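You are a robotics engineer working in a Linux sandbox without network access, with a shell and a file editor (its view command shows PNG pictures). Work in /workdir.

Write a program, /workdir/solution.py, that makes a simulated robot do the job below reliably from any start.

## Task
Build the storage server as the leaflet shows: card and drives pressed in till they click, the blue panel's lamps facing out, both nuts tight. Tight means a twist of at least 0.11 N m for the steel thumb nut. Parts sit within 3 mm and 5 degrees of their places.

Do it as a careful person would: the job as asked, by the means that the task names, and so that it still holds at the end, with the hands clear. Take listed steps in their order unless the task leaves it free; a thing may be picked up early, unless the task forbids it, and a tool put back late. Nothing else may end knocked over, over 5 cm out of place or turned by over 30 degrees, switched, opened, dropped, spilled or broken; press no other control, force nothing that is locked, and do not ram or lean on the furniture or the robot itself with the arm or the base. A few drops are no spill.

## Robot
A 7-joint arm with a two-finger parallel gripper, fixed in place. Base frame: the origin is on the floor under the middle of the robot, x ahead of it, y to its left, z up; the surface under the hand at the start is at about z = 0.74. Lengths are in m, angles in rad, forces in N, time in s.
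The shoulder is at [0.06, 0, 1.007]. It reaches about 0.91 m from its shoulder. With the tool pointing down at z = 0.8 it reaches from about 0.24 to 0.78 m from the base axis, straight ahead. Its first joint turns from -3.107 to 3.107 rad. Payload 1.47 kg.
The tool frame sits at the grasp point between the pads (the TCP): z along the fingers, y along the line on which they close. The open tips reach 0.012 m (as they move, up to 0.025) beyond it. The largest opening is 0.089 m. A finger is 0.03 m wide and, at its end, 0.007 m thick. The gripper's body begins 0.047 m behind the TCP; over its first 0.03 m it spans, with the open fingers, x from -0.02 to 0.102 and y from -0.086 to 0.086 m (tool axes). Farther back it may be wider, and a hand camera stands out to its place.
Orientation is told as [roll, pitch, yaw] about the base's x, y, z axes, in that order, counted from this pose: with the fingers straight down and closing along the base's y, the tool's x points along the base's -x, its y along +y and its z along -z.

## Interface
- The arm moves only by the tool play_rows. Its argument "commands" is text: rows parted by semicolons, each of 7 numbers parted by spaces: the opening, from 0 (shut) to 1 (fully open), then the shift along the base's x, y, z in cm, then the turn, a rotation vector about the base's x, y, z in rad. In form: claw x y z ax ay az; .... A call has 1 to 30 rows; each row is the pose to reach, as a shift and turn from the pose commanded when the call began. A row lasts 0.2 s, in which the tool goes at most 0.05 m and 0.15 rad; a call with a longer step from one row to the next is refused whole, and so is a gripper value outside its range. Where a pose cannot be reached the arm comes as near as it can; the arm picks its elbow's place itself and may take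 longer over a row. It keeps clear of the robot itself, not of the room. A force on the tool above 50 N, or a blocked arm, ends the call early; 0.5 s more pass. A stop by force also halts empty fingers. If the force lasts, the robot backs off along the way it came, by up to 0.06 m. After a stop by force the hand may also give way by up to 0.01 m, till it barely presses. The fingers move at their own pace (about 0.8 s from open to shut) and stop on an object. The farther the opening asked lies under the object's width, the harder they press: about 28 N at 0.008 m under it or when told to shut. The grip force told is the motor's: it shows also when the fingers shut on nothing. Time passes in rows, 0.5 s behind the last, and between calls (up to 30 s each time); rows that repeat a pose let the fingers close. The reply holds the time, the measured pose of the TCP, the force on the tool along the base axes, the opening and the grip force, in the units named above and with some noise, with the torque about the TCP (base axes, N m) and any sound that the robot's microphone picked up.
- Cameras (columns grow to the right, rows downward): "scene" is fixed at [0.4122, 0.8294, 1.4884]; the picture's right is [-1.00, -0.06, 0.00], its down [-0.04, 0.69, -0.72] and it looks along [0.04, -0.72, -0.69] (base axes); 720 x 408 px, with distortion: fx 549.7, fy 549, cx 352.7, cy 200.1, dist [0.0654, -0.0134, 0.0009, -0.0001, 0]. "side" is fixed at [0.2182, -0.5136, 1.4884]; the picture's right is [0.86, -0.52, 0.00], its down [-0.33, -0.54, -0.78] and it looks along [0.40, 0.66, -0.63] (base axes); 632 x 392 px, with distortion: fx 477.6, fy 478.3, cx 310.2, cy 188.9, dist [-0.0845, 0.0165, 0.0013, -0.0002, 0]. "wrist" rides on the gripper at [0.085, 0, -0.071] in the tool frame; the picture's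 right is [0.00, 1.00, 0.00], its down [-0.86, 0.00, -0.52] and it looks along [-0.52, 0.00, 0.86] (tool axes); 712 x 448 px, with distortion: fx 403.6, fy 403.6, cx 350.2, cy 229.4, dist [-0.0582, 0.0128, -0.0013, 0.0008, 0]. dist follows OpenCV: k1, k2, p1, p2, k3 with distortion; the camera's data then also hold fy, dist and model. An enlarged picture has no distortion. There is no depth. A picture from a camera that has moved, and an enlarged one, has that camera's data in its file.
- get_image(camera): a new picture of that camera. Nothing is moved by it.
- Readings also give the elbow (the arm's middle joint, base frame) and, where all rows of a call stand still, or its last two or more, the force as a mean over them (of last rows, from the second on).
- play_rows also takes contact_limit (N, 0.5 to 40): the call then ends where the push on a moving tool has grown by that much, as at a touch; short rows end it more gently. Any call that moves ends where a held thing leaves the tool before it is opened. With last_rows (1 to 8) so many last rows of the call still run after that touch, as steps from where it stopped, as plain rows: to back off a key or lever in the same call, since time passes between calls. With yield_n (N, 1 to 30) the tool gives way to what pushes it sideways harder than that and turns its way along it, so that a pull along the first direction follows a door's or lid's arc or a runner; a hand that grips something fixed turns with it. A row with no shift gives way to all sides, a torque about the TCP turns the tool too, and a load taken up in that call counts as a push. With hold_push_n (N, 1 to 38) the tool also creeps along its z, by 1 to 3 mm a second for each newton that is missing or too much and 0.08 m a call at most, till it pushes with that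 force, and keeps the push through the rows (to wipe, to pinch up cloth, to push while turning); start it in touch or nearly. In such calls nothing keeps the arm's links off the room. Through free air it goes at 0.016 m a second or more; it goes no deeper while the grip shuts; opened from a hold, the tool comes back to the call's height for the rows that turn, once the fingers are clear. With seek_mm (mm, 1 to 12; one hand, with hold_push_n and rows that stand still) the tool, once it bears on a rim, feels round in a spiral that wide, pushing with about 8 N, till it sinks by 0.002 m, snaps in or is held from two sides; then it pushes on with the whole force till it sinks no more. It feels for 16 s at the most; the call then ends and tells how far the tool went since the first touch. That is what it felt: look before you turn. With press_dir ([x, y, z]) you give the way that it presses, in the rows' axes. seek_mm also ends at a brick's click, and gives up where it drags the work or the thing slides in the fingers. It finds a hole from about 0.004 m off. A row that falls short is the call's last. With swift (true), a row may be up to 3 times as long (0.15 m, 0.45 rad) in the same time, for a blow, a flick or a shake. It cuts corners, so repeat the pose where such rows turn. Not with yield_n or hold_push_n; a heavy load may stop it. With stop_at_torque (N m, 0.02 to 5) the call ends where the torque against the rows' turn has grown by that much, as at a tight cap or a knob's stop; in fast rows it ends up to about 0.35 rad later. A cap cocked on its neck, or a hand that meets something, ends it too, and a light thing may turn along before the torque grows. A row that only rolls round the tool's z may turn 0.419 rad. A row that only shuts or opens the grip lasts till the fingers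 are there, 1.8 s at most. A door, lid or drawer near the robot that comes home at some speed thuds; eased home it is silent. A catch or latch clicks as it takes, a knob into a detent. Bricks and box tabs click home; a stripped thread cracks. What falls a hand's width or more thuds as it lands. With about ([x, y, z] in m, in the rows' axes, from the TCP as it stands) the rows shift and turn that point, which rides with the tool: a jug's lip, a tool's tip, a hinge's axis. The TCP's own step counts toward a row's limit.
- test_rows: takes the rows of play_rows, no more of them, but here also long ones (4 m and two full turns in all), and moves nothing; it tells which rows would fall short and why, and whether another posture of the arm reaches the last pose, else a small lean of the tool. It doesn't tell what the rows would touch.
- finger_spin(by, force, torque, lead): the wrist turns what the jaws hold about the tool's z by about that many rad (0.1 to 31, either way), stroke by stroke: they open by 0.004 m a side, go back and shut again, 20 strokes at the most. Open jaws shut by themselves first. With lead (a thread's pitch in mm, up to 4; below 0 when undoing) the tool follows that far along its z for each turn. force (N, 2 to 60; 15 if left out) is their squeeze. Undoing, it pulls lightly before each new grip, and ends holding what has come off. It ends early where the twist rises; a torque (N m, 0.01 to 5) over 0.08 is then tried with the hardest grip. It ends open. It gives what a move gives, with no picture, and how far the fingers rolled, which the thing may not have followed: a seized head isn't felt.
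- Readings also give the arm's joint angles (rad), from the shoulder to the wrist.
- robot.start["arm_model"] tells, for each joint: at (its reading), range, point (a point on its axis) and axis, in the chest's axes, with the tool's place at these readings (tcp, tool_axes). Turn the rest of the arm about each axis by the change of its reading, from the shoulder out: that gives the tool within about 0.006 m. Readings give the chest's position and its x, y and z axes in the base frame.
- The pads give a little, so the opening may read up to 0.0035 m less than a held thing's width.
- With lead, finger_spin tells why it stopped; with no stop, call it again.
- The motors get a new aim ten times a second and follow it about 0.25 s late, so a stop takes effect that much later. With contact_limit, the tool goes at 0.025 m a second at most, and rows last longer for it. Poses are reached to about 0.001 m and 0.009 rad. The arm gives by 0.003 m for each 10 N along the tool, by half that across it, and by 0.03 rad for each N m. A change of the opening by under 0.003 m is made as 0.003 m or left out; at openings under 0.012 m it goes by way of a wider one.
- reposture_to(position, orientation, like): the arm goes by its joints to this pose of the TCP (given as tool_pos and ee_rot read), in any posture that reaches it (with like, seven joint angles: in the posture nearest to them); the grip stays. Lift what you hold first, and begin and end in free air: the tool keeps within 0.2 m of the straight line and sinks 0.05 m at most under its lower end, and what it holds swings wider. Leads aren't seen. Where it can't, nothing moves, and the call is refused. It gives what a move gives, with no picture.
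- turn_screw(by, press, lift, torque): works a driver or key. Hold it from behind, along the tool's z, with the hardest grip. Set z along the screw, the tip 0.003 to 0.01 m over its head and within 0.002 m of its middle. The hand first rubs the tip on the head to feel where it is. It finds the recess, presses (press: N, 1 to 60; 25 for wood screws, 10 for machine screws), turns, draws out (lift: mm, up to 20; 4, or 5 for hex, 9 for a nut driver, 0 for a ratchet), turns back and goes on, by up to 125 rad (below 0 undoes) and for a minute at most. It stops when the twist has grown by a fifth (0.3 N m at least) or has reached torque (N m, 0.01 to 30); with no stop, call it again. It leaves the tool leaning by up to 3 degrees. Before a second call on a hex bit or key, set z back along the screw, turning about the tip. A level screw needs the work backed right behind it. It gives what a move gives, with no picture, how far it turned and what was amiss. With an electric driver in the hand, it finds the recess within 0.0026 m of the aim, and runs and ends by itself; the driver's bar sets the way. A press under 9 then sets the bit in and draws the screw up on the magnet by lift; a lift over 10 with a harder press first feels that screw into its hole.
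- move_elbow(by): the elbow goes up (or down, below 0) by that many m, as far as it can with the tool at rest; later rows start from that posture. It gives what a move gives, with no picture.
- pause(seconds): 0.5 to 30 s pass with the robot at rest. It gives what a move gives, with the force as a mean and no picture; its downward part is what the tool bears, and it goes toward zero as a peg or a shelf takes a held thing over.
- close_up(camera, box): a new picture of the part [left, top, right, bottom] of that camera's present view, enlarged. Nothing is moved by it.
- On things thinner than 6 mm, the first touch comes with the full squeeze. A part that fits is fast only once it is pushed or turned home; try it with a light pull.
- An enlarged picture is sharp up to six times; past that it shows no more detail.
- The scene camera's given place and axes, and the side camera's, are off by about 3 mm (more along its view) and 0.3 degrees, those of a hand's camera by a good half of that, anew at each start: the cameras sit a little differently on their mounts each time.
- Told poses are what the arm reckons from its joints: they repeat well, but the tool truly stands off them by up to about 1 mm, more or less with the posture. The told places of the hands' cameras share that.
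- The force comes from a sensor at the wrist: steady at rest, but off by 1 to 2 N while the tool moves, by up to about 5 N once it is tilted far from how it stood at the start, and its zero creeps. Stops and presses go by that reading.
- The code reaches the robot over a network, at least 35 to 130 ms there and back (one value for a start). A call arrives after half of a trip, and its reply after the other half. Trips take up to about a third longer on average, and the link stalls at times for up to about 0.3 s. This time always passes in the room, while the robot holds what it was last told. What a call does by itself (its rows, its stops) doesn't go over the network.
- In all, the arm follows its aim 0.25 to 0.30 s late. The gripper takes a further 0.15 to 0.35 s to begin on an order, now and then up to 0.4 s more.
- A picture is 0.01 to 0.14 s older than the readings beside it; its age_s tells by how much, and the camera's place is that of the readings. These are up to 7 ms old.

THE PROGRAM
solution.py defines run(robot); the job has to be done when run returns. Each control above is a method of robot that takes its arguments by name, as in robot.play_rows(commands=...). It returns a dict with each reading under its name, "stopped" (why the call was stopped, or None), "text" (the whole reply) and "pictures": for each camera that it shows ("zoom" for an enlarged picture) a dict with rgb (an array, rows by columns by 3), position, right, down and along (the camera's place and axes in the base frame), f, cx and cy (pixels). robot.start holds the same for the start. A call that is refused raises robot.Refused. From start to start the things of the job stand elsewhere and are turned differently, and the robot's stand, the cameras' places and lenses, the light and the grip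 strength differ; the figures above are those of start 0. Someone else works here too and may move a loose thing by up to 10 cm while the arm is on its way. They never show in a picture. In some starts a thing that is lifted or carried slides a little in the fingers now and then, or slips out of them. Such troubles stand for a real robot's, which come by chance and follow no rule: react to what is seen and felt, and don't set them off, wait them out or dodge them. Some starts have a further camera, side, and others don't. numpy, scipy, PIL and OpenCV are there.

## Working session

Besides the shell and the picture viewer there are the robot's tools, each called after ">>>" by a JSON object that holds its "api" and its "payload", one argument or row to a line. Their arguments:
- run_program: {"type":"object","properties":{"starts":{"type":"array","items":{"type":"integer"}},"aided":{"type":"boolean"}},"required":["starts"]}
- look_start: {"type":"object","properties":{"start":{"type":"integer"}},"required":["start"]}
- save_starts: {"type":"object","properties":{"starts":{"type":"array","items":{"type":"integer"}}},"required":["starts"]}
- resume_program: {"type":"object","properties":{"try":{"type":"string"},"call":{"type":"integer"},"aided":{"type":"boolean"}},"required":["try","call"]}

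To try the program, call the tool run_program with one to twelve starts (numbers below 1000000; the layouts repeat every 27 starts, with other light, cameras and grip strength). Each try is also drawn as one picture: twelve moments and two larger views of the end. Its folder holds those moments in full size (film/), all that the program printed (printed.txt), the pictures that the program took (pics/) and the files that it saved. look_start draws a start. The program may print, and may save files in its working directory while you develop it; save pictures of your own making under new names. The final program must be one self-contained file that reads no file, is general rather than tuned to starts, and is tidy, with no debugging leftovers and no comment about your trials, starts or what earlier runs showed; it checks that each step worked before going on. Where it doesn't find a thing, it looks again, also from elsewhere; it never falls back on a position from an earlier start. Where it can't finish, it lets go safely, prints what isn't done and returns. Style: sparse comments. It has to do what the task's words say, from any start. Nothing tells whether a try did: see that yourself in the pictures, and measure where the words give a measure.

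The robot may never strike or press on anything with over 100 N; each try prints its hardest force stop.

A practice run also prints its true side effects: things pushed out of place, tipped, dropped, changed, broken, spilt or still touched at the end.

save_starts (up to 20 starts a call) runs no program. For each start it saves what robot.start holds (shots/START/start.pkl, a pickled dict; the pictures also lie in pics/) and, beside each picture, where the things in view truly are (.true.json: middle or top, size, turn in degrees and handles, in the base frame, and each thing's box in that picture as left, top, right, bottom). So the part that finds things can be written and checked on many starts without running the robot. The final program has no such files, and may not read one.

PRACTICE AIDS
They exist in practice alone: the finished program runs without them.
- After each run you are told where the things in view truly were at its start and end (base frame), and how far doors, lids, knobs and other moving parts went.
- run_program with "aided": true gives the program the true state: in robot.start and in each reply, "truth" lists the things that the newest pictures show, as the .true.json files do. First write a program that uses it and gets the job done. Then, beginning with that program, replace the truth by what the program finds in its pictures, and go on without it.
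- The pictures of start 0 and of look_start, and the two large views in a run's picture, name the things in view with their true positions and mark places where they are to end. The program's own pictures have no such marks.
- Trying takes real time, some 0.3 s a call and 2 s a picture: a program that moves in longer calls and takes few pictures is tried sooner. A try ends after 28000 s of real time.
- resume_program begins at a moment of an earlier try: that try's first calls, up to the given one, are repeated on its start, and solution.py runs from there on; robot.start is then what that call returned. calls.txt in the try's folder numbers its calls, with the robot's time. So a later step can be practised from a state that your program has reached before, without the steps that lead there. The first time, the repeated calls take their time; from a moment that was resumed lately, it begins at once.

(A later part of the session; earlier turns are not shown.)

```bash
cd /workdir/s; cat f_plan.py f2_regrasp.py
```

```text
# ---------------------------------------------------------------- planning

class Slot(NamedTuple):
    """A part's place in the frame. It enters its guides at the height mouth, and the fingertips stay above lowest."""
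    kind: str
    x: float
    y: float
    yaw: float
    seat: float
    mouth: float
    lowest: float = 0.0

    def at(self, z):
        return pose(self.x, self.y, z, self.yaw)

    @property
    def release(self):
        """The height at which the part is let go."""
        return max(self.seat, self.lowest - SHAPES[self.kind].size[2] + GRIPS[self.kind][1])


SLOTS = [Slot('fan', 0, 47.1, 0, FLOOR, 42.4),
         Slot('screen', 0, 66.1, 0, FLOOR, 57.5, lowest=94),
         Slot('card', 0, -60.1, 0, 14.3, 23),
         *[Slot('drive', x, -6, np.pi / 2, 15.8, 52.4) for x in BAYS],
         Slot('comb', 0, -6, 0, 106.5, 115.8, lowest=117.3),
         Slot('front panel', 0, -78, 0, FLOOR, POST_TOP),
         Slot('vented panel', 0, 78, 0, FLOOR, POST_TOP, lowest=110),
         *[Slot('side panel', x, 0, np.pi / 2, FLOOR, POST_TOP, lowest=123) for x in (-60, 60)],
         Slot('lid', 0, 0, np.pi / 2, POST_TOP, STUD_TOP),
         *[Slot('nut', x, y, 0, POST_TOP + 2.7, STUD_TOP) for x, y in STUDS]]

# width between the fingers, and how far below the top the fingertips go
GRIPS = {'fan': (15, 32), 'screen': (3, 31), 'card': (1.6, 15), 'drive': (9.5, 32), 'comb': (22, 10.5),
         'front panel': (3, 32), 'vented panel': (3, 31), 'side panel': (3, 28), 'lid': (13.6, 22.5), 'nut': (18, 12)}
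EITHER_WAY = ('comb', 'side panel', 'lid')
LOOSE = ('comb', 'lid', 'nut')
HOVER = 15


def upright(kind, depth=None):
    """The tool's two poses, in the part's own axes, for a grip from straight above."""
    width, usual = GRIPS[kind]
    return [pose(0, 0, SHAPES[kind].size[2] - (depth or usual) + fingertip(width), yaw) @ DOWN for yaw in (0, np.pi)]


def slanted(yaw, tilt):
    """A grip on a nut with the tool tilted about the line on which the fingers close."""
    x = 11 * np.clip(tilt / rad(45), -1, 1)
    beyond = (5 - (15 - abs(x)) * np.sin(abs(tilt))) / np.cos(tilt)
    return pose(0, 0, 7, yaw) @ DOWN @ turn([0, -tilt, 0]) @ pose(-x, 0, beyond - fingertip(18))


def backed(T, distance):
    return T @ pose(z=-distance)


def separations(T, boxes, things):
    """For each thing nearby: the axes that may part its boxes from those at T, with their distances and extents."""
    reach = norm(np.abs(boxes).max((0, 1)))
    for t in things:
        Q, other = inv(T) @ t.T, t.shape.boxes
        if norm(Q[:3, 3]) < reach + norm(t.shape.size):
            axes = np.r_[np.eye(3), Q[:3, :3].T, np.cross(np.eye(3)[:, None], Q[:3, :3].T).reshape(9, 3)]
            axes = unit(axes[norm(axes, axis=1) > 0.05]).T
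            apart = (apply(Q, other.mean(1)) @ axes)[:, None] - boxes.mean(1) @ axes
            extent = (np.ptp(other, axis=1) @ np.abs(Q[:3, :3].T @ axes))[:, None] + np.ptp(boxes, axis=1) @ np.abs(axes)
            yield axes, apart, extent / 2


def clearance(T, boxes, things):
    """The gap between boxes at T and the things; below 0 they overlap."""
    return min([50.0] + [(np.abs(apart) - extent).max(2).min() for _, apart, extent in separations(T, boxes, things)])


def leeway(T, boxes, things):
    """How far boxes that come along the z of T can go past it without touching the things."""
    room = 50.0
    for axes, apart, extent in separations(T, boxes, things):
        ends = np.array([apart - extent - 0.6, apart + extent + 0.6]) / np.where(np.abs(axes[2]) < 1e-6, 1e-6, axes[2])
        enter, leave = ends.min(0).max(2), ends.max(0).min(2)
        room = enter[enter < leave].min(initial=room)
    return room


def awkwardness(T, opening, things, way=25):
    """How ill the pose suits the arm: out of reach, at the last joint's stop, or close to things."""
    reach = min(slack(T), slack(backed(T, way)), slack(raised(T, way)))
    hand = hand_boxes(opening)
    gap = clearance(T, hand, things)
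    if T[2, 2] > -0.99 and gap > 0:
        for Q in [backed(T, 21)] + [raised(backed(T, 42), z) for z in range(0, 130, 25)]:
            gap = min(gap, clearance(Q, hand, things) - 2)
    return (100 * max(0, 4 - reach) + max(0, 15 - reach) + 300 * max(0, 0.2 - spin_room(T)) + 4 * max(0, 1.2 - spin_room(T))
            + 30 * max(0, 4 - gap) + max(0, 12 - gap))


def likeness(T, tried):
    """How many of the tried poses of the tool are turned much like T."""
    return sum(np.exp(-(norm(rotvec(T @ inv(Q))) / 0.6) ** 2) for Q in tried)


def nut_grips(nut, things, tilts=(0, 15, 30, 40, 48)):
    """Grips on the nut with their costs, the best first; slanted ones only where needed."""
    options = []
    for tilt in rad(tilts):
        for yaw, side in itertools.product(rad(np.arange(0, 360, 15)), (1, -1) if tilt else (1,)):
            grip = slanted(yaw, side * tilt)
            options.append((awkwardness(nut.T @ grip, 32, things) + (tilt > 0) * 14 + 5 * tilt, grip))
        options.sort(key=lambda option: option[0])
        if options[0][0] < 20:
            break
    return options


def usual_grips(thing, things):
    """Grips on a thing that stands as it should, with their costs, the best first."""
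    if thing.kind == 'nut':
        return nut_grips(thing, things)
    options = [(awkwardness(thing.T @ grip, GRIPS[thing.kind][0] + 14, things), grip) for grip in upright(thing.kind)]
    return sorted(options, key=lambda option: option[0])


class Floorplan:
    """Which spots of the bench are bare, and which are taken by things that aren't part of the job."""
    CELL = 2.5

    def __init__(self, views, things, centre, bench):
        self.xy = grid(centre, 560, self.CELL)
        votes = looks = 0
        for view in views:
            mask = view.clear.copy()
            for t in things:
                for box in t.shape.boxes:
                    view.blank(mask, t.T, box, 8)
            colour, seen = from_above(view, self.xy, bench, mask)
            votes, looks = votes + bare(colour) * seen, looks + seen
        self.foreign = cv2.morphologyEx((2 * votes < looks).astype(np.uint8), cv2.MORPH_OPEN, np.ones((3, 3))) > 0
        self.unseen = looks == 0
        for t in things:
            self.unseen &= ~self.cover(t, 30)
        # foreign things are taken to rise steeply from their outlines
        self.relief = bench + np.minimum(4 * cv2.distanceTransform(self.foreign.astype(np.uint8), cv2.DIST_L2, 3), 300)

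    def cells(self, points):
        return tuple(np.clip((points[..., :2] - self.xy[0, 0]) / self.CELL, 0, len(self.xy) - 1).astype(int).T[::-1])

    def was_free(self, points):
        """Whether the points lie over the bench, and not over foreign things."""
        return ~(self.foreign | self.unseen)[self.cells(points)]

    def intrusion(self, T, opening):
        """How deep the hand and the wrist at T may be in foreign things."""
        points = apply(T, np.concatenate([corners(box) for box in hand_boxes(opening, -120)] + [circle(0, 0, z, 50) for z in (-180, -250)]))
        return max(0, (self.relief[self.cells(points)] - points[:, 2]).max())

    def cover(self, thing, margin, shift=(0, 0, 0)):
        """The spots under the thing and, with a shift, all that it slides over."""
        outline = apply(thing.T, corners(np.array([-thing.shape.size, thing.shape.size]), margin))
        cells = (np.r_[outline, outline + shift][:, :2] - self.xy[0, 0]) / self.CELL
        mask = np.zeros(self.foreign.shape, np.uint8)
        return cv2.fillConvexPoly(mask, cv2.convexHull(np.round(cells).astype(np.int32)), 1) > 0

    def shift(self, holder, tips, fixed, loose, keep_off=False):
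        """The cheapest slide after which the fingertips reach all tips upright, and the loose things in its way."""
        def reaches(shift):
            return all(slack(pose(*(p + shift + 25 * UP)) @ DOWN) > 9 for p in apply(holder.T, tips))

        if reaches(0):
            return np.zeros(3), []
        taken, here = self.foreign | keep_off, self.cover(holder, 4)
        for t in fixed:
            taken = taken | self.cover(t, 4)
        options = []
        for angle in bearing(holder.T[:3, 3]) + rad(np.arange(100, 261, 5)):
            way = np.array([np.cos(angle), np.sin(angle), 0])
            length = next((s for s in range(6, 180, 3) if reaches(s * way)), None)
            if length:
                swept = self.cover(holder, 4, length * way) & ~here
                blockers = [t for t in loose if (swept & self.cover(t, 5)).any()]
                cost = length + 40 * len(blockers) + 15 * (swept & taken).sum() + 40 * (length > 45)
                options.append((cost, length * way, blockers))
        if not options:
            raise Trouble('the %s is out of reach' % holder.kind)
        DEBUG('shift', holder.kind, [(round(o[0]), o[1].round(), len(o[2])) for o in sorted(options, key=lambda option: option[0])[:1]])
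        return min(options, key=lambda option: option[0])[1:]

    def roomiest(self, things):
        """The spot, well within reach, that is farthest from everything."""
        taken = self.foreign | self.unseen
        for t in things:
            taken = taken | self.cover(t, 0)
        room = self.CELL * cv2.distanceTransform(np.pad(~taken, 1).astype(np.uint8), cv2.DIST_L2, 5)[1:-1, 1:-1]
        merit = np.minimum(room, 140) - np.maximum(np.abs(norm(self.xy - SHOULDER[:2], axis=2) - 500) - 80, 0)
        DEBUG('roomiest', room.flat[merit.argmax()].round())
        return self.xy.reshape(-1, 2)[merit.argmax()]

    def spots(self, thing, others, keep_off):
        """Free places for the thing, the nearest first."""
        taken = self.foreign | self.unseen | keep_off
        for t in others:
            taken = taken | self.cover(t, 0 if not t.parts and t.kind != 'frame' else 50 if thing.kind == 'nut' else 20)
        r = norm(self.xy - SHOULDER[:2], axis=2)
        around, found = grid((0, 0), 140, self.CELL), []
        for swing in rad([0] if thing.kind == 'nut' else np.arange(-75, 91, 15)):
            yaw = yaw_of(thing.T) + swing
            outline = (np.abs(around @ pose(yaw=yaw)[:2, :2]) < thing.shape.size[:2] + 16).all(2)
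            crowd = cv2.filter2D(taken.astype(np.float32), -1, outline.astype(np.float32), borderType=cv2.BORDER_REPLICATE)
            for p in self.xy[::4, ::4][((crowd < 0.5) & (r > 330) & (r < 660))[::4, ::4]]:
                found.append((norm(p - thing.T[:2, 3]) + 30 * abs(swing), *p, yaw))
        return [pose(x, y, thing.T[2, 3], yaw) for _, x, y, yaw in sorted(found)]



# ---------------------------------------------------------------- planning how to right a fallen part

class Plan(NamedTuple):
    """A grip of that width on a fallen part, and the pose in which to set it down; with none, it is fit to go in."""
    cost: float
    grip: np.ndarray
    width: float
    goal: np.ndarray = None


PAD = np.dstack([grid((0, -15), 14.5, 1.0), np.zeros((30, 30))]).reshape(-1, 3)[:, [0, 2, 1]]
STEEPEST = -np.cos(rad(65))


def opening_for(width):
    return float(np.clip(width + 8, 12.5, 89))


def is_thin(kind):
    return SHAPES[kind].size[1] < 2


def handles(thing):
    """Blocks by which to hold the thing: each as the pose of its middle, with y between the fingers, and its half sizes."""
    if thing.kind == 'nut':
        level = np.arctan2(thing.T[2, 1], thing.T[2, 0])
        # gripped askew, a lying nut turns square to the fingers
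        return ([(pose(z=9, yaw=level + yaw), np.array([3, 9, 5])) for yaw in rad(np.arange(0, 180, 22.5))]
                + [(pose(z=7, yaw=level) @ turn([rad(a), 0, 0]), np.array([4.4, 7, 4.4] if a == 90 else [2.6, 10, 2.6]))
                   for a in ((30, 60, 90, 120, 150) if abs(thing.T[2, 2]) < 0.9 else ())])
    boxes = [bulk('comb')] if thing.kind == 'comb' else thing.shape.boxes
    found = [(pose(*box.mean(0)) @ Q, np.abs(np.ptp(box, axis=0) @ Q[:3, :3]) / 2)
             for box in boxes for Q in (pose(), pose(yaw=np.pi / 2), turn([np.pi / 2, 0, 0]))]
    return [(H, half) for H, half in found if half[1] < 42.5]


def rests(thing, handle):
    """The ways in which the thing can stand on the origin with the fingers level, and how far each is from upright."""
    for up in (handle[:3, 0], handle[:3, 2], -handle[:3, 0], -handle[:3, 2]):
        if abs(up[1]) > 0.9 if is_thin(thing.kind) else up[2] > 0.9 or thing.kind != 'lid':
            T = pose()
            T[:3, :3] = np.cross(handle[:3, 1], up), handle[:3, 1], up
            points = apply(T, thing.shape.points)
            yield 1 - up[2] + 0.5 * abs(up[1]) * (thing.kind != 'nut'), pose(*-points.mean(0)[:2], -points[:, 2].min()) @ T


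def holds(thing, things):
    """Grips on the thing as it lies that let it be set down again, with what speaks against them, the best first."""
    found, ground = [], [Thing('bench', pose())]
    for handle, half in handles(thing):
        width, ways = 2 * half[1], list(rests(thing, handle))
        hand = np.r_[hand_boxes(opening_for(width) + 2), hand_boxes(width + 1.4)]
        offsets = [x for x in (0, -4, 4, -8, 8, -12, 12, -24, 24, -36, 36) if abs(x) < half[[0, 2]].max() + 10]
        for angle, spin in itertools.product(rad(np.arange(0, 360, 10)), (0, np.pi)):
            tips = turn([0, angle, 0]) @ pose(yaw=spin) @ DOWN
            T, best = thing.T @ handle @ tips, {}
            if T[2, 2] > STEEPEST or abs(T[2, 1]) > 0.7:
                continue
            for x in offsets:
                grip = handle @ tips @ pose(x, 0, -fingertip(width))
                deepest = min(14, leeway(thing.T @ grip, hand, things + [thing]))
                for k, (rank, rest) in enumerate(ways):
                    down = (rest @ grip)[2, 2]
                    if down > STEEPEST:
                        continue
                    clear = leeway(rest @ grip, hand, ground)
                    # a small thing may have to be let go a little above the bench
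                    for depth in {min(deepest, clear - fall / down) for fall in (0, 3, 6, 9)}:
                        pad = apply(tips, PAD + (x, 0, depth))
                        pad = pad[(np.abs(pad) < half).all(1)]
                        if len(pad) > 15:
                            fall = max(0, (clear - depth) * down)
                            lever = norm(apply(thing.T @ handle, pad.mean(0)) - thing.middle)
                            cost = 40 * rank + 1.5 * fall + 150 / len(pad) ** 0.5 + 0.3 * lever + 6 * (2 + T[2, 2] + down)
                            if k not in best or cost < best[k].cost:
                                best[k] = Plan(cost, backed(grip, -depth), width, raised(rest, fall))
            found += best.values()
    return sorted(found, key=lambda plan: plan.cost)


def shelves(thing, rest, racks):
    """Poses for a thin part that lies across two racked ones, with its top end standing out over theirs."""
    flat = pose()
    flat[:3, :3] = UP, np.cross(rest[2, :3], UP), rest[2, :3]
    overhang = GRIPS[thing.kind][1] + 2 - thing.shape.size[2]
    for rack in racks:
        for a, b in zip(rack.parts, rack.parts[1:]):
            if np.allclose(a.shape.size, b.shape.size):
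                length, _, top = a.shape.size
                for yaw in (0, np.pi):
                    yield (blend(a.T, b.T, 0.5) @ pose(yaw=yaw) @ pose(length + overhang, 0, top + SHAPES[thing.kind].size[1])
                           @ flat @ pose(-5 * (thing.kind == 'card')))


def difficulty(T, width, things, floorplan):
    """The awkwardness of a pose in which the fingertips may all but touch what a part lies on."""
    opening = opening_for(width)
    if T[2, 2] > 0.25 or clearance(T, hand_boxes(opening), things) < 0.3:
        return np.inf
    return max(awkwardness(T, opening, []), awkwardness(backed(T, 10), opening, things)) + floorplan.intrusion(T, opening)


def proper_grips(kind, T, things, floorplan):
    """The grips with which the part is put in, while it lies at T."""
    width, usual = GRIPS[kind]
    return [Plan(difficulty(T @ grip, width, things, floorplan) + usual - depth, grip, width)
            for depth in (usual, 20, 12, 8) if depth <= usual for grip in upright(kind, depth)]


def stands_free(thing, things, bench):
    """Whether the thing stands upright on the bare bench."""
    base = apply(thing.T, corners(np.array([-thing.shape.size, thing.shape.size]) * (1, 1, 0)))
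    return thing.T[2, 2] > 0.98 and np.abs(base[:, 2] - bench).max() < 2.5 and clearance(raised(thing.T, -3), thing.shape.boxes, things) > -0.5


def turnovers(thing, things, floorplan, bench):
    """Ways to take a fallen part and set it down nearer to upright, or where it is easier to get at."""
    spot = floorplan.roomiest([t for t in things if not t.holder and t.kind != 'bench'])
    racks, best = [t for t in things if 'rack' in t.kind], np.inf
    for plan in holds(thing, things):
        cost = plan.cost + difficulty(thing.T @ plan.grip, plan.width, things, floorplan)
        if cost > best + 45:
            continue
        if is_thin(thing.kind):
            goals = [(min(p.cost for p in proper_grips(thing.kind, T, things, floorplan)), T) for T in shelves(thing, plan.goal, racks)]
        else:
            goals = [(0, pose(*spot, bench, yaw) @ plan.goal) for yaw in rad(np.arange(0, 360, 30))]
        for later, T in goals:
            total = cost + later + difficulty(T @ plan.grip, plan.width, things, floorplan)
            best = min(best, total)
            yield plan._replace(cost=total, goal=T)
```

```bash
cd /workdir/s; sed -n 1,380p g_build.py
```

```text
# ---------------------------------------------------------------- the job

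SURVEY = [[(400, -22), (620, -32), (620, 0), (620, 32), (400, 22)],
          [(720, 16), (720, -16), (560, -58), (400, 0), (560, 58)],
          [(500, 90), (500, 125), (500, -90), (500, -125)]]
SURE = {'drive rack': 0.34, 'panel rack': 0.38, 'frame': 0.36, 'lid': 0.4, 'comb': 0.45, 'nut': 0.42}
NUDGES = 1.2 * np.array([(1, 0), (-1, 0), (0, 1), (0, -1), (2, 0), (-2, 0), (1, 1), (-1, -1), (1, -1), (-1, 1), (3, 0), (-3, 0)])
NEAR = (20, 20, 0.7, 0.003, 0.003, 0.2)


class Builder:
    def __init__(self, robot):
        self.robot, self.arm = robot, Arm(robot)
        self.bench, self.mount = 740.0, np.zeros(6)
        self.roots, self.origins, self.misses = [], {}, []
        self.held = self.grip = self.span = None
        self.frame = self.floorplan = None
        scene = robot.start['pictures']['scene']
        eye, along = 1000 * np.array(scene['position']), np.array(scene['along'])
        self.heading = bearing(eye + along * (self.bench - eye[2]) / along[2])

    def things(self, but=None):
        return [t for root in self.roots for t in root.family() if t is not but]

    def loose(self):
        return [t for t in self.roots if t.kind in LOOSE]

    def holders(self):
        return [t for t in self.roots if t.kind in ('frame', 'drive rack', 'panel rack')]

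    # moving

    def move(self, T):
        """False if the hand met something on the way."""
        tip, floor = inv(self.grip)[:3, 3] if self.held else (0, 0, 25), self.bench + 175
        if self.held and self.held.fallen:
            tip = apply(inv(self.held.T @ self.grip), self.held.middle)
        if self.held and self.held.fallen or max(T[2, 2], self.arm.aim[2, 2]) > -0.6:
            floor += 60
        arm = self.arm
        arrived = arm.travel(T, floor, tip)
        self.check_hold()
        if not arrived and 'short' in arm.text and self.swing(T):
            arrived = arm.travel(T, floor, tip)
            self.check_hold()
        if not arrived and norm(arm.at[:3, 3] - T[:3, 3]) > 2:
            DEBUG('## move stopped', arm.at[:3, 3].round(), T[:3, 3].round())
            arm.line(raised(arm.aim, 6))
            return False
        return True

    def aloft(self, T):
        """T, shifted to where the arm has room to change its posture."""
        wrist, height = backed(T, 247)[:3, 3], self.bench + (330 if self.held else 290)
        return pose(*polar(np.clip(radius(wrist), 400, 540), bearing(wrist), wrist[2] + max(0, height - T[2, 3])) - wrist) @ T

    def swing(self, T):
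        """Changes to the posture with the elbow up, high above T."""
        arm, high = self.arm, self.aloft(self.arm.aim)
        arm.line(raised(arm.aim, np.clip(self.bench + 200 - arm.aim[2, 3], 0, 200)))
        arm.line(high)
        DEBUG('## swing', arm.at[:3, 3].round(), T[:3, 3].round())
        try:
            if arm.at[2, 3] > high[2, 3] - 30:
                arm.unfold(self.aloft(T))
                return True
        except self.robot.Refused:
            pass
        return False

    def straighten(self):
        """With an empty hand: brings the elbow back up if it has wandered off."""
        if abs(self.arm.reply['joint angles'][2]) > 0.5:
            p, spin = self.arm.aim[:3, 3], tilt_and_spin(self.arm.aim)[1]
            self.swing(pose(*p, bearing(p) + np.clip(spin, 0.6, 2 * np.pi - 0.6)) @ DOWN)

    def check_hold(self):
        if self.held and self.arm.width < 0.45 * self.span:
            thing, self.held = self.held, None
            thing.T = self.arm.at @ inv(self.grip)
            raise Astray(thing, 'slipped out of the fingers')

    def touch(self, T, top):
        """Feels with the shut fingertips, from above T, for a surface expected at the height top; returns its height."""
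        arm, tip = self.arm, fingertip(0)
        T = raised(T, top + tip - T[2, 3])
        arm.line(raised(T, max(8, arm.aim[2, 3] - T[2, 3])), contact_limit=8)
        arm.grip(0)
        arm.line(raised(T, -5), step=2.5, contact_limit=3)
        return arm.at[2, 3] - tip

    # looking

    def view(self, zoom=None):
        """The hand camera's picture; with a point for zoom, the part around that, enlarged."""
        if zoom is None:
            picture = self.robot.get_image(camera='wrist')['pictures']['wrist']
        else:
            first = self.robot.start['pictures']['wrist']
            quarter, p = np.array(first['rgb'].shape[1::-1]) // 4, apply(inv(self.arm.at @ CAMERA), zoom)
            middle = np.clip(2 * quarter + first['f'] * p[:2] / p[2], quarter, 3 * quarter).astype(int)
            picture = self.robot.close_up(camera='wrist', box=np.r_[middle - quarter, middle + quarter].tolist())['pictures']['zoom']
        view = View(picture, self.arm.width)
        if self.held:
            self.held.T = self.arm.at @ inv(self.grip)
            for box in self.held.shape.boxes:
                view.blank(view.clear, self.held.T, box + [(0, 0, -8), (0, 0, 0)], 1.5)
        view.T = view.told @ twist(self.mount)
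        return view

    def overhead(self, r, az, height=490, lean=0.0, zoom=None):
        """A view down from that place, leaning outward by lean."""
        if not self.held:
            self.arm.opening = 89
        T = turn((0.543 + lean) * outward(az)) @ pose(yaw=az + np.pi) @ DOWN
        self.move(pose(*polar(r, az, self.bench + height)) @ T @ pose(*-CAMERA[:3, 3]))
        return self.view(zoom)

    def views_of(self, point, offsets, height, zoom=False):
        """Views of the point from places so far beyond it and beside it, and that high above it."""
        for beyond, beside in offsets:
            r = np.clip(radius(point), 470, 630) + beyond
            lean = np.arctan2(radius(point) - r, height) - 0.1
            yield self.overhead(r, bearing(point) + beside / r, point[2] - self.bench + height, lean, point if zoom else None)

    def search(self, thing, views, centre, half):
        others = [t for t in self.things() if t not in thing.family()]
        before = thing.T
        if thing.kind == 'nut':
            found = nut_candidates(views, others, centre, half, self.bench)
            DEBUG('nuts', [(round(float(m), 2), T[:2, 3].round()) for m, T in found[:3]])
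            match, thing.T = found[0] if found else (0, before)
        else:
            match = find_oblong(thing, views, others, centre, half, self.bench)
        if match < SURE[thing.kind]:
            thing.T = before
        return match >= SURE[thing.kind]

    def survey(self):
        missing = [make(kind, pose()) for kind in ('drive rack', 'panel rack', 'lid', 'frame', 'comb', 'nut', 'nut')]
        views, centre = [], polar(520, self.heading, self.bench)
        for number, places in enumerate(SURVEY):
            views += [self.overhead(r, self.heading + rad(az)) for r, az in places]
            for thing in list(missing):
                if self.search(thing, views, centre, 600 + 300 * (number == 2)):
                    missing.remove(thing)
                    self.roots.append(thing)
            if not missing or (number and all(t.kind == 'nut' for t in missing)):
                break
        else:
            raise Trouble('the %s is not to be found' % missing[0].kind)
        self.frame = next(t for t in self.roots if t.kind == 'frame')
        self.floorplan = Floorplan(views, self.things(), self.frame.T[:3, 3] * (0.85, 0.85, 1), self.bench)

    def find_again(self, thing):
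        """Looks for a thing that isn't where it was: first from above its old place, then from all round."""
        print('looking for the', thing.kind)
        p, views = thing.T[:3, 3], []
        r, az = np.clip(radius(p), 380, 720), bearing(p)
        rounds = [([(r - 40, az)], p, 260), ([(r, az - 0.17), (r, az + 0.17)], p, 300)]
        rounds += [([(r, self.heading + rad(az)) for r, az in places], polar(520, self.heading, 0), 600) for places in SURVEY[:2]]
        for places, centre, half in rounds:
            views += [self.overhead(*place) for place in places]
            if self.search(thing, views, centre, half):
                DEBUG('found again', thing.kind, (thing.T[:3, 3] - p).round())
                return
        if thing.kind in LOOSE:
            raise Astray(thing, 'does not stand on the bench')
        raise Trouble('the %s is not to be found' % thing.kind)

    def level(self, thing, point):
        """Stands the thing flat on the bench, with that point of it staying where it was seen."""
        T = pose(z=self.bench, yaw=yaw_of(thing.T))
        thing.T = pose(*(apply(thing.T, point) - apply(T, point))[:2]) @ T

    def sight(self, root, point, view=None):
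        """Measures from where the hand is how the thing stands; False if it isn't there."""
        view, before = view or self.view(), root.T
        small = root.kind in ('nut', 'comb', 'lid')
        match = fit(view, root, self.things(self.held), 8, 0 if root.kind == 'nut' else 0.06, ON_BENCH if small else NEAR)
        DEBUG('  sight', root.kind, round(match, 2), (root.T[:3, 3] - before[:3, 3]).round(1), (1e3 * rotvec(inv(before) @ root.T)).round())
        if match < 0.22:
            root.T = before
            return False
        self.level(root, point)
        return True

    def calibrate(self):
        """Finds the hand camera's true place and the bench's true height."""
        arm, frame = self.arm, self.frame
        for _ in range(3):
            p = apply(frame.T, (0, 0, 220))
            T = leaned(pose(*p, bearing(p) + np.pi) @ DOWN, p, 12)
            self.move(T)
            if self.sight(frame, (0, 0, 60)):
                break
            self.find_again(frame)
        views = []
        for spin in (-2.1, 0, 2.1):
            try:
                arm.unfold(T @ pose(yaw=spin))
            except self.robot.Refused:
                self.move(T @ pose(yaw=spin))
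            views.append(self.view())
        self.mount = calibrate(views, frame, self.things(), self.mount)
        post = min((apply(frame.T, (x, -y, POST_TOP)) for x, y in STUDS), key=radius)
        T = pose(*post, bearing(post) + np.pi) @ DOWN
        arm.opening = 12
        self.move(raised(T, 45))
        rise = self.touch(T, post[2]) - post[2]
        arm.line(raised(arm.aim, 20))
        DEBUG('bench rise', rise)
        self.bench += rise
        for root in self.roots:
            self.level(root, (0, 0, 0))
        self.mount = calibrate(views, frame, self.things(), self.mount)
        self.level(frame, (0, 0, 60))
        self.origins = {holder: holder.T[:3, 3] for holder in self.holders()}

    # gripping

    def take_hold(self, thing, options, width=None, depth=None):
        """Shuts the fingers on the thing, with the best of the grips that options gives for where it turns out to be."""
        arm, root = self.arm, thing.holder or thing
        width, depth = width or GRIPS[thing.kind][0], depth or GRIPS[thing.kind][1]
        blocked = []

        def cost(option):
            T = thing.T @ option[1]
            return option[0] + 40 * likeness(T, blocked) + (T[2, 2] > -0.99) * self.floorplan.intrusion(T, width + 14)

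        for _ in range(8):
            self.straighten()
            grip = min(options(), key=cost)[1]
            T = thing.T @ grip
            arm.opening = min(89, width + 14)
            above = backed(T, depth + 30) @ (pose(25, 0, -70) if thing.kind == 'lid' and not thing.holder else pose())
            arrived = self.move(leaned(above, above[:3, 3]))
            if not self.sight(root, apply(inv(root.T) @ T, (0, 0, 20))):
                self.find_again(root)
                continue
            if not arrived:
                blocked.append(T)
            if not arrived or norm((thing.T @ grip - T)[:3, 3]) > 6:
                continue
            T = thing.T @ grip
            arm.line(backed(T, depth + 3))
            if self.close_on(thing, grip, width, depth + 5):
                return
            blocked.append(T)
            if root.kind in LOOSE and len(blocked) > 2:
                raise Astray(root, 'cannot be gripped as usual')
        raise Trouble('the %s cannot be gripped' % thing.kind)

    def close_on(self, thing, grip, width, way):
        """Goes in to the grip and shuts the fingers; if they don't hold that width, backs off by way again."""
        arm, T, opening = self.arm, thing.T @ grip, self.arm.opening
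        if arm.line(backed(T, 2), step=5, contact_limit=6):
            arm.settle(T)
            # fingers that miss a wide thing would reach farther as they shut
            arm.grip(width - 10 if width > 30 else 0)
            DEBUG(' grip', thing.kind, round(arm.width, 1), arm.reply['grasp_force'], (inv(T) @ arm.at)[:3, 3].round(1), (1e3 * rotvec(inv(T) @ arm.at)).round(), arm.force, 'slack', round(slack(T)), np.round(arm.reply['joint angles'], 2)[[2, 6]])
            if min(max(width - 3.6, 0.45 * width), 12 if thing.kind == 'nut' else width) < arm.width < width + 2.5:
                error, arm.opening = inv(T) @ arm.at, 0
                self.grip, self.span = grip @ twist([error[0, 3], 0, error[2, 3], 0, rotvec(error)[1], 0]), width
                self.misses = []
                return True
            self.misses.append(thing.middle)
            arm.grip(opening)
        print('missed the', thing.kind)
        arm.line(backed(arm.aim, way))
        return False

    def rated(self, thing, grips, opening):
        return [(awkwardness(thing.T @ grip, opening, self.things(thing)), grip) for grip in grips]

    def pick(self, thing, options):
        self.take_hold(thing, options)
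        if thing.holder:
            thing.attach(None, thing.T)
        else:
            self.roots.remove(thing)
        self.held = thing
        self.arm.line(raised(self.arm.aim, 22), step=8)
        self.check_hold()

    def let_go(self):
        arm, kind, self.held = self.arm, self.held.kind, None
        arm.grip(np.clip(self.span + (4 if kind == 'drive' else 5.5), 12.5, 89))
        arm.line(backed(arm.aim, GRIPS[kind][1] + 4), step=12)

    def park(self, thing, keep_off):
        """Sets a loose thing down on a free spot, where it is easy to take from above."""
        others, opening = self.things(thing), GRIPS[thing.kind][0] + 14
        spots = self.floorplan.spots(thing, [t for t in self.roots if t is not thing], keep_off)
        if not spots:
            raise Trouble('there is no room for the %s' % thing.kind)
        self.pick(thing, lambda: usual_grips(thing, others))
        options = []
        for rank, spot in enumerate(spots[:400:5]):
            for yaw in rad(np.arange(0, 360, 45 if thing.kind == 'nut' else 180)):
                T = spot @ pose(yaw=yaw)
                options.append((awkwardness(T @ self.grip, opening, others) + rank / 10, T))
            if min(cost for cost, _ in options) < 4 + rank / 10:
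                break
        spot = min(options, key=lambda option: option[0])[1]
        DEBUG('park', thing.kind, spot[:2, 3].round())
        self.set_down(spot)
        self.roots.append(thing)

    # fallen parts

    def locate(self, thing):
        """Finds out how a fallen part lies: near where it was last known to be, or else farther off."""
        last, best, wanted = thing.middle, (0.0, None, None), 0.38 if thing.kind == 'nut' else 0.41
        for beyond, beside in ((0, 0), (0, 200), (0, -200), (-170, 0), (170, 0), (0, 0), (0, 450), (0, -450)):
            r = np.clip(radius(last) + beyond, 350, 850)
            centre = polar(r, bearing(last) + beside / r, self.bench)
            views = list(self.views_of(centre, ((0, 0), (70, 110), (70, -110), (-110, -90), (-110, 90)), 400))
            found = fallen_poses(views, thing, self.things(), centre, self.bench, self.floorplan)
            DEBUG('fallen', thing.kind, centre.round(), [(round(m, 2), T[:3, 3].round()) for m, T in found[:3]])
            for match, T in found[:3 if thing.kind == 'nut' else 1]:
                if match > 0.33 and best[0] < wanted:
                    best = max(best, (*self.confirm(thing, T), views), key=lambda entry: entry[0])
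            if best[0] > wanted:
                thing.T = best[1]
                return self.recheck(thing, best[2])
            wanted -= 0.015
        raise Trouble('the %s is not to be found' % thing.kind)

    def confirm(self, thing, T):
        """Looks closely at a part that may lie at T; returns how sure that is, and its exact pose."""
        p = apply(T @ inv(thing.T), thing.middle)
        views = list(self.views_of(p, ((80, 0), (-50, 110), (-50, -110)), 300, zoom=True))
        guesses = list(ways_round(thing.kind, T))
        if thing.kind == 'nut':
            guesses = [T] + nut_poses(foot(p, self.things(), self.bench)) + nut_poses(np.r_[p[:2], self.bench])
        match, T = refined(views, thing, self.things(), guesses)
        p = apply(T @ inv(thing.T), thing.middle)
        DEBUG('confirm', round(match, 2), T[2, :3].round(2), p.round(1))
        return match - 0.03 * sum(norm(p - q) < 10 for q in self.misses), T

    def recheck(self, fallen, views):
        """Notes which things the fallen part has pushed aside."""
        for root in self.roots:
            if fallen.kind != 'nut' and norm(root.T[:2, 3] - fallen.T[:2, 3]) < norm(root.shape.size[:2]) + 130:
                before, others, view = root.T, self.things() + [fallen], best_view(views, root)
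                unmoved = fit(view, root, others, 0)
                if fit(view, root, others, 12, 0 if root.kind == 'nut' else 0.15) < max(0.3, unmoved + 0.08):
                    root.T = before
                DEBUG('  recheck', root.kind, (root.T - before)[:2, 3].round(1))

    def recover(self, thing):
        """Rights a part that went astray: a loose one ends standing on the bench, any other in the hand."""
        if thing in self.roots:
            self.roots.remove(thing)
        thing.fallen, tried = True, []
        for _ in range(12):
            self.straighten()
            self.locate(thing)
            plan = self.plan_for(thing, tried)
            if plan is None:
                thing.fallen = False
                self.level(thing, (0, 0, 0))
                return self.roots.append(thing)
            DEBUG('plan', round(plan.cost), plan.width, 'tool', (thing.T @ plan.grip)[:3, 2].round(2), None if plan.goal is None else (plan.goal[2].round(1), (plan.goal @ plan.grip)[:3, 2:].T.round(2).tolist()))
            try:
                if not self.take_up(thing, plan):
                    tried.append(thing.T @ plan.grip)
                elif plan.goal is None:
                    return
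                else:
                    self.set_down(plan.goal)
                    tried = []
            except Astray as trouble:
                print(trouble)
        raise Trouble('the %s cannot be righted' % thing.kind)

    def plan_for(self, thing, tried):
```

```bash
cd /workdir/s; sed -n 380,740p g_build.py; cat z_debug.py mk.py x_rec.py
```

```text
    def plan_for(self, thing, tried):
        """The next thing to do with a fallen part; None if it stands ready on the bench."""
        things, plans = self.things() + [Thing('bench', pose(z=self.bench))], []
        stands = thing.kind in LOOSE and stands_free(thing, self.things(), self.bench)
        if stands and usual_grips(thing, self.things())[0][0] < 60:
            return None
        if thing.kind not in LOOSE:
            plans = [plan._replace(cost=plan.cost + self.placing(thing, plan.grip)[0])
                     for plan in proper_grips(thing.kind, thing.T, things, self.floorplan)]
        if tried or all(plan.cost > 40 for plan in plans):
            plans += turnovers(thing, things, self.floorplan, self.bench)
        plans = [plan for plan in plans if plan.cost < 500]
        if not plans and not stands:
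            raise Trouble('the %s cannot be taken up as it lies' % thing.kind)
        return min(plans, key=lambda plan: plan.cost + 40 * likeness(thing.T @ plan.grip, tried), default=None)

    def take_up(self, thing, plan):
        arm, T = self.arm, thing.T @ plan.grip
        arm.opening = opening_for(plan.width)
        if not (self.move(backed(T, 52)) and self.close_on(thing, plan.grip, plan.width, 45)):
            return False
        way = max((UP, unit(UP - T[:3, 2]), -T[:3, 2]), key=lambda way: round(min(
            [3] + [clearance(pose(*s * way) @ thing.T, thing.shape.boxes, self.things()) for s in (10, 20, 35, 50)])))
        self.held, out = thing, pose(*40 * way) @ arm.aim
        for _ in range(2):
            free = arm.line(out, step=5, contact_limit=10)
            self.check_hold()
            if free:
                return True
        arm.line(T, step=5, contact_limit=25)
        self.let_go()
        return False

    def set_down(self, goal):
        """Sets the held thing down at the goal or, where it can't get there, on what is below it."""
        arm, thing = self.arm, self.held
        arrived = self.move(raised(goal @ self.grip, 25))
        arm.line(raised(goal @ self.grip, -3) if arrived else raised(arm.aim, -350), step=4, contact_limit=3)
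        self.check_hold()
        thing.T = goal if arrived else arm.at @ inv(self.grip)
        self.let_go()
        if not arrived:
            raise Astray(thing, 'could not be brought to a free spot')

    def persist(self, step, *args):
        """Does the step; after a part went astray in it, rights that and begins the step again."""
        for _ in range(5):
            try:
                return step(*args)
            except Astray as trouble:
                print(trouble)
                self.recover(trouble.thing)
        raise Trouble('parts keep going astray')

    # sliding the holders into reach

    def fingertips(self, holder):
        """The highest points, in the holder's axes, at which the fingertips will have to stand upright."""
        if holder is not self.frame:
            return [apply(t.local, (0, 0, t.shape.size[2] + 3)) for t in holder.parts]
        return [apply(s.at(s.mouth + HOVER), (0, 0, SHAPES[s.kind].size[2] - GRIPS[s.kind][1]))
                for s in SLOTS[len(holder.parts):]]

    def plan_shifts(self):
        """For each holder: its slide, the loose things in the way, and the spots that it slides over."""
        plans, keep_off = {}, False
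        for holder in sorted(self.holders(), key=lambda t: t is self.frame):
            tips = self.fingertips(holder)
            if tips:
                fixed = [t for t in self.holders() if t is not holder]
                shift, blockers = self.floorplan.shift(holder, tips, fixed, self.loose(), keep_off)
                plans[holder] = shift, blockers, self.floorplan.cover(holder, 4, shift)
                keep_off = keep_off | plans[holder][2]
        return plans, keep_off

    def in_reach(self, holder, margin=4):
        return all(slack(pose(*(p + 25 * UP)) @ DOWN) > margin for p in apply(holder.T, np.reshape(self.fingertips(holder), (-1, 3))))

    def bring_into_reach(self, holder):
        for _ in range(8):
            if self.in_reach(holder):
                return
            p = holder.T[:3, 3]
            view = self.overhead(radius(p) - 130, bearing(p), 430)
            for thing in self.loose():
                if view.shows(view.project(thing.T[:3, 3])) and norm(thing.T[:2, 3] - p[:2]) < 260:
                    if not self.sight(thing, (0, 0, 0), view):
                        self.find_again(thing)
            plans, keep_off = self.plan_shifts()
            shift, blockers, _ = plans[holder]
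            for thing in blockers:
                self.park(thing, keep_off)
            self.slide(holder, holder.T[:3, 3] + shift)
        raise Trouble('the %s stays out of reach' % holder.kind)

    def slide(self, holder, goal):
        """Slides a holder over the bench, by its drive bays, its lid's handle or the nearest part in it."""
        arm = self.arm
        if holder.parts:
            handles = [t for t in holder.parts if t.kind in ('drive', 'lid') or 'panel' in t.kind]
            if holder is self.frame:
                handles = [t for t in handles if t.kind == 'lid'] or handles
            if not handles:
                raise Trouble('the %s cannot be slid' % holder.kind)
            handle = min(handles, key=lambda t: radius(t.T[:3, 3]))
            width, depth = GRIPS[handle.kind][0], 20 if handle.kind == 'lid' else 28
            grips = upright(handle.kind, depth)
        else:
            handle, width, depth = holder, 76.9, 21
            grips = [pose(0, -6, 52.4 - depth + fingertip(width), yaw) @ DOWN for yaw in (0, np.pi)]
        self.take_hold(handle, lambda: self.rated(handle, grips, width + 12), width, depth)
        start, shift = arm.at, (goal - holder.T[:3, 3]) * (1, 1, 0)
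        if norm(shift) < 190:
            arm.line(pose(*shift * (1 + (4 if holder is self.frame else 1) / norm(shift))) @ arm.aim, step=4, contact_limit=28 if holder is self.frame else 12)
            DEBUG('slid', holder.kind, shift.round(), (arm.at - start)[:3, 3].round(1), arm.force)
            arm.relax()
        holder.T = pose(*(arm.at - start)[:2, 3]) @ holder.T
        arm.grip(min(89, width + 12))
        arm.line(raised(arm.aim, depth + 4), step=12)

    def slide_back(self, holder):
        """Leaves a holder that was pulled far near its old place again."""
        away = (holder.T[:3, 3] - self.origins[holder]) * (1, 1, 0)
        if 44 < norm(away) < 190:
            self.slide(holder, self.origins[holder] + away * 40 / norm(away))

    # fitting the parts

    def next_part(self, slot):
        stock = [t for t in self.things() if t.kind == slot.kind and t.holder is not self.frame]
        if not stock:
            stock = [Thing(slot.kind, self.frame.T)]
            self.find_again(stock[0])
            self.roots.append(stock[0])
        return (max if slot.kind == 'side panel' else min)(stock, key=lambda t: radius(t.T[:3, 3]))

    def fetch(self, part, slot):
        if part.kind == 'nut':
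            for _ in range(3):
                if abs(nut_grips(part, self.things(part))[0][1][2, 2]) > 0.999:
                    break
                self.park(part, False)
            self.pick(part, lambda: nut_grips(part, self.things(part), (0,)))
            there = self.frame.T @ slot.at(slot.mouth)
            self.grip = pose(yaw=bearing(there[:3, 3]) + np.pi - yaw_of(there @ self.grip)) @ self.grip
            return
        opening = GRIPS[part.kind][0] + 14
        self.pick(part, lambda: [(cost + self.placing(part, grip)[0], grip) for cost, grip in self.rated(part, upright(part.kind), opening)])

    def placing(self, part, grip):
        """How awkward it is to put the part into the next slot with the grip, and the grip in that slot's axes."""
        slot = SLOTS[len(self.frame.parts)]
        there, opening = self.frame.T @ slot.at(slot.release), GRIPS[part.kind][0] + 6
        grips = [grip, pose(yaw=np.pi) @ grip][:1 + (part.kind in EITHER_WAY)]
        return min(((awkwardness(there @ grip, opening, self.things(part)), grip) for grip in grips), key=lambda option: option[0])

    def make_room(self):
        """Moves loose parts that the growing server would hem in."""
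        for thing in self.loose():
            earlier = itertools.takewhile(lambda slot: slot.kind != thing.kind, SLOTS)
            server = [Thing(slot.kind, self.frame.T @ slot.at(slot.seat)) for slot in earlier] + self.holders()
            now, later = usual_grips(thing, self.things(thing))[0][0], usual_grips(thing, server)[0][0]
            DEBUG(thing.kind, thing.T[:2, 3].round(), 'now', round(now), 'later', round(later))
            if later > max(20, now + 3):
                self.park(thing, self.plan_shifts()[1])

    def sight_frame(self, slot):
        before = self.frame.T
        found = self.sight(self.frame, (slot.x, slot.y, slot.mouth))
        # the lid, which has some play, hides most of the frame
        if slot.kind == 'nut' and norm((self.frame.T - before)[:3] @ (slot.x, slot.y, 0, 1)) < 2.5:
            self.frame.T = before
        return found

    def hover(self, slot):
        """Brings the held part over its slot, and measures the frame from there."""
        arm, frame, low = self.arm, self.frame, slot.mouth + HOVER
        for _ in range(4):
            T = frame.T @ slot.at(max(low, 155 if low < 120 else 139)) @ self.grip
            self.move(leaned(T, apply(T, inv(self.grip)[:3, 3]), 3))
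            if slot.kind != 'lid' and not self.sight_frame(slot):
                self.find_again(frame)
                continue
            if low < 120:
                arm.line(frame.T @ slot.at(self.height()) @ self.grip)
                if not arm.line(frame.T @ slot.at(low) @ self.grip, step=5, rest=1, contact_limit=5):
                    arm.line(raised(arm.aim, 8), rest=1)
                self.check_hold()
                self.sight_frame(slot)
            return
        raise Trouble('the frame cannot be made out')

    def height(self):
        """Of the held part's underside, if it hasn't slid in the fingers."""
        return (self.arm.at @ inv(self.grip))[2, 3] - self.bench

    def enter(self, slot, T):
        """Eases the held part down through its mouth; where it sticks, returns the wrench on the tool."""
        arm, zero, start = self.arm, self.arm.wrench, self.height()
        for _ in range(10):
            through = arm.line(raised(T, max(slot.mouth - 5, slot.release) - start), step=1, contact_limit=3)
            if through or self.height() < slot.mouth - 2.4:
                return None
            self.check_hold()
            arm.line(raised(arm.aim, -1.5), rest=2)
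            if arm.wrench[2] - zero[2] > 2.5:
                break
        return arm.wrench - zero

    def remedy(self, slot, wrench):
        """The shift of the held part that the felt contact calls for."""
        axes = (self.arm.at @ inv(self.grip))[:3, :3]
        force = wrench[:3] @ axes
        moment = wrench[3:] @ axes + np.cross(self.grip[:3, 3], force)
        end = -moment[1] / max(force[2], 1) / SHAPES[slot.kind].size[0]
        DEBUG('   felt', round(self.height(), 1), force.round(1), 'end', round(end, 2), 'cam side', np.sign(self.grip[0, 0]))
        if norm(force[:2]) > 0.3 * force[2]:
            return 0.8 * force[:2] / norm(force[:2])
        return np.array([-1.1 * np.sign(end) * (abs(end) > 0.5 and slot.kind not in ('comb', 'lid')), 0])

    def lower(self, slot, nudge):
        """Lowers the held part into its slot; where it sticks at the mouth, returns the shift that may help."""
        arm, start = self.arm, self.height()
        T = self.frame.T @ slot.at(start) @ pose(*nudge) @ self.grip
        T = arm.settle(T, inv(self.grip)[:3, 3]) @ T
        DEBUG('  settled', np.round(nudge, 1), (arm.at - T)[:3, 3].round(1), (1e3 * rotvec(arm.at @ inv(T))).round(), np.round(arm.reply['joint angles'], 2)[[2, 6]], round(slack(arm.at)))
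        wrench = self.enter(slot, T)
        if slot.kind == 'card' and (arm.press(22) or self.height() < slot.seat + 1.5):
            return None
        if wrench is not None:
            return None if slot.kind == 'nut' and self.feel_for_stud() else self.remedy(slot, wrench)
        for _ in range(5):
            before = self.height()
            end = raised(T, slot.release - 3 * (slot.release == slot.seat) - start)
            if arm.line(end, step=2.5, contact_limit=5) or self.height() > before - 1.2:
                break
        self.check_hold()
        DEBUG('  lowered', slot.kind, round(self.height(), 1), 'release', slot.release)
        return None

    def feel_for_stud(self):
        arm = self.arm
        arm.play([arm.aim] * 3, hold_push_n=8, seek_mm=3)
        found = 'it sank' in arm.text
        self.check_hold()
        arm.relax()
        DEBUG('  sought', found, round(self.height(), 1))
        return found

    def insert(self, slot):
        arm, tries, nudge, pattern = self.arm, [], np.zeros(2), itertools.cycle(NUDGES)
        for attempt in range(18):
            remedy = self.lower(slot, nudge)
            if remedy is None:
                return
            print('the', slot.kind, 'sticks; trying again')
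            tries.append((arm.at[2, 3], nudge))
            # a part that meets the mouth early has slid down in the fingers
            self.grip = raised(self.grip, max(0, self.height() - slot.mouth))
            arm.line(raised(arm.aim, 13), step=7, rest=1)
            if attempt % 4 == 2 and slot.kind != 'lid':
                self.sight_frame(slot)
            deepest, there = min(tries, key=lambda entry: entry[0])
            if deepest < tries[-1][0] - 3:
                nudge, tries = there, []
            else:
                nudge = nudge + remedy if remedy.any() and attempt < 5 else next(pattern)
        raise Trouble('the %s does not go into its place' % slot.kind)

    def seat(self, slot):
        """Lets go of the part, feels how high it stands and presses it home."""
        arm, grip = self.arm, self.grip
        self.let_go()
        top = self.bench + slot.seat + SHAPES[slot.kind].size[2]
        T = self.frame.T @ slot.at(slot.seat) @ pose(y=4 * (slot.kind == 'card')) @ grip
        proud = self.touch(T, top) - top
        DEBUG('  proud', round(proud, 1))
        if slot.kind == 'drive':
            clicked = arm.press(38)
            proud = arm.at[2, 3] - fingertip(0) - top
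            DEBUG('  proud', round(proud, 1), clicked)
            proud = 0 if clicked else max(proud, 2)
        elif proud > 1.2:
            arm.press(14)
            proud = arm.at[2, 3] - fingertip(0) - top
            DEBUG('  proud', round(proud, 1))
        arm.line(raised(arm.aim, 15))
        return abs(proud) < 1.8

    def tighten(self, slot):
        arm, start = self.arm, self.arm.at[2, 3]
        self.held, tight = None, False
        for _ in range(7):
            arm.read(self.robot.finger_spin(by=25, lead=0.8, torque=0.18))
            DEBUG('  spin', round(start - arm.at[2, 3], 1), arm.text.split('\n')[-3:])
            tight = 'rose to the torque' in arm.text
            if tight or 'hold nothing' in arm.text:
                break
        arm.aim, arm.opening = arm.at, max(arm.width, 26)
        arm.line(raised(arm.aim, 20), step=10)
        top = self.bench + slot.seat + SHAPES['nut'].size[2]
        proud = self.touch(arm.aim, top) - top
        DEBUG('  proud', round(proud, 1))
        arm.line(raised(arm.aim, 20))
        return tight and abs(proud) < 1.8

    def install(self, slot):
        part = self.held or self.next_part(slot)
        if part.holder:
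            if part.kind == 'card' or len(part.holder.parts) == 1:
                self.slide_back(part.holder)
            self.bring_into_reach(part.holder)
        if not self.held:
            self.fetch(part, slot)
        self.grip = self.placing(part, self.grip)[1]
        self.hover(slot)
        self.insert(slot)
        home = self.tighten(slot) if slot.kind == 'nut' else self.seat(slot)
        part.T = self.frame.T @ slot.at(slot.seat)
        if not home:
            raise Astray(part, 'is not fully home')
        part.fallen = False
        part.attach(self.frame, slot.at(slot.seat))

    def build(self):
        self.swing(pose(*polar(450, self.heading, self.arm.at[2, 3]), self.heading + np.pi) @ DOWN)
        self.survey()
        self.calibrate()
        self.persist(self.bring_into_reach, self.frame)
        self.persist(self.make_room)
        self.fit_all()

    def fit_all(self):
        for slot in SLOTS[len(self.frame.parts):]:
            DEBUG_SAVE(self, slot)
            self.persist(self.install, slot)
        self.slide_back(self.frame)

    def withdraw(self):
        arm = self.arm
        if self.held:
            arm.line(raised(arm.aim, -200), step=5, contact_limit=4)
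            self.let_go()
        p = polar(450, bearing(arm.aim[:3, 3]), self.bench + 330)
        self.move(pose(*p, bearing(p) + np.pi) @ DOWN)


def run(robot):
    builder = Builder(robot)
    try:
        builder.build()
        print('the server is built')
    except (Trouble, robot.Refused) as trouble:
        done = len(builder.frame.parts) if builder.frame else 0
        print('stopped:', trouble, '- not done:', ', '.join(slot.kind for slot in SLOTS[done:]) or 'the last step')
    builder.withdraw()
    DEBUG_END(builder)

np.set_printoptions(legacy='1.25',suppress=True,linewidth=250)
def DEBUG(*a):
    with open('debug.txt','a') as f: print(*[str(x).replace('array','') for x in a],file=f)
_print=print
def print(*a,**k):
    _print(*a,**k)
    if 'file' not in k: DEBUG('##',*a)
def DEBUG_TEXT(arm):
    L=[l[:140] for l in arm.text.split('\n') if l.split(':')[0] not in ('mean force','clock','tool_pos','ee_rot','force','moment','width','grasp_force','joint angles','elbow','chest position','chest axes',"joints allow a turn about the tool's z of") and 'changed by as much' not in l and l.strip()]
    if L: DEBUG('   !!',arm.reply['clock'],L,arm.at[:3,3].round(),'w',arm.width)
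def DEBUG_END(b):
    print('END',len(b.frame.parts) if b.frame else 0,b.arm.reply['clock'])

def DEBUG_SAVE(b,slot):
    import pickle
    DEBUG('==',slot.kind,b.arm.reply['clock'])
    pack=lambda t:(t.kind,t.local,[pack(p) for p in t.parts],b.origins.get(t))
    pickle.dump(dict(roots=[pack(t) for t in b.roots],plan={k:(np.packbits(v),v.shape) if v.dtype==bool else v[0,0] if v.ndim==3 else v.astype(np.int16) for k,v in b.floorplan.__dict__.items()},bench=b.bench,mount=b.mount,heading=b.heading,aim=b.arm.aim,opening=b.arm.opening,clock=b.arm.reply['clock']),open('state%02d.pkl'%len(b.frame.parts),'wb'))

def DEBUG_WRENCH(b,nudge):
    w=np.r_[b.arm.force,1000*np.array(b.arm.reply['moment'])]
    if nudge is None: b.w0=w; return
    P=b.arm.at@inv(b.grip); R=P[:3,:3]; F=R.T@(w-b.w0)[:3]; M=R.T@(w-b.w0)[3:]+np.cross(b.grip[:3,3],F)
    if F[2]>2: DEBUG('   stop',round(b.height(),1),'nudge',nudge,'F',F.round(1),'at',(np.array([-M[1],M[0]])/F[2]).round(),'cam side',np.sign(b.grip[0,0]))
import sys,re
src=''.join(open('/workdir/s/%s.py'%n).read() for n in ('a_geom','b_arm','c_shapes','d_vision','e_search','e2_fallen','f_plan','f2_regrasp','g_build'))
if 'final' in sys.argv: src=''.join(l for l in src.splitlines(True) if not l.lstrip().startswith('DEBUG'))
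else: src+='\n'+open('/workdir/s/z_debug.py').read()+''.join(open('/workdir/s/%s.py'%n).read() for n in sys.argv[1:])
compile(src,'solution.py','exec'); open('/workdir/solution.py','w').write(src); print(len(src.splitlines()),'lines')

DROPS,LAST,SKIP=eval(open('/workdir/s/drops.txt').read())
def drop_on_way(b,goal,rng):
    arm=b.arm; paths=[]; play=arm.play
    arm.play=lambda path,**k:(paths.extend(path),True)[1]
    arm.travel(goal,b.bench+175,inv(b.grip)[:3,3]); arm.play=play
    n=int(rng.integers(5,min(15,len(paths)-1))); part=(paths+[paths[-1]]*3)[:n+2]; w=GRIPS[b.held.kind][0]
    rows=[((0 if i<n-1 else (w+12)/89),*(T[:3,3]-arm.aim[:3,3])/10,*rotvec(T@inv(arm.aim))) for i,T in enumerate(part)]
    arm.read(b.robot.play_rows(commands=';'.join(' '.join('%.5f'%v for v in r) for r in rows[:30]))); arm.aim=part[:30][-1]
    arm.grip(w+12); arm.grip(0); DEBUG('dropped',b.held.kind,'row',n,'of',len(paths))
    b.check_hold()
_hover=Builder.hover; done=set()
def hover(b,slot):
    i=len(b.frame.parts)
    if i in DROPS and i not in done:
        done.add(i); drop_on_way(b,b.frame.T@slot.at(max(slot.mouth+15,155))@b.grip,np.random.default_rng([int(abs(b.frame.T[0,3]*1000)),i]))
    _hover(b,slot)
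Builder.hover=hover
def fit_all(b):
    for slot in SLOTS[len(b.frame.parts):LAST]:
        i=len(b.frame.parts); DEBUG_SAVE(b,slot)
        try:
            if i not in SKIP: b.persist(b.install,slot)
            if i in DROPS: _print('OK',slot.kind)
        except Trouble as t:
            print('FAILED',t); b.withdraw()
        if len(b.frame.parts)==i: Thing(slot.kind,slot.at(slot.seat),b.frame)
Builder.fit_all=fit_all
_recover=Builder.recover
def recover(b,thing):
    import pickle
    pack=lambda t:(t.kind,t.local,[pack(p) for p in t.parts],b.origins.get(t))
    loc=b.locate
    def locate(thing):
        loc(thing); recover.log.append((thing.kind,thing.T,[pack(t) for t in b.roots],b.bench,np.packbits(b.floorplan.foreign),np.packbits(b.floorplan.unseen),b.floorplan.xy[0,0])); pickle.dump(recover.log,open('located.pkl','wb'))
    b.locate=locate
    try: return _recover(b,thing)
    finally: del b.locate
recover.log=[]; Builder.recover=recover
```

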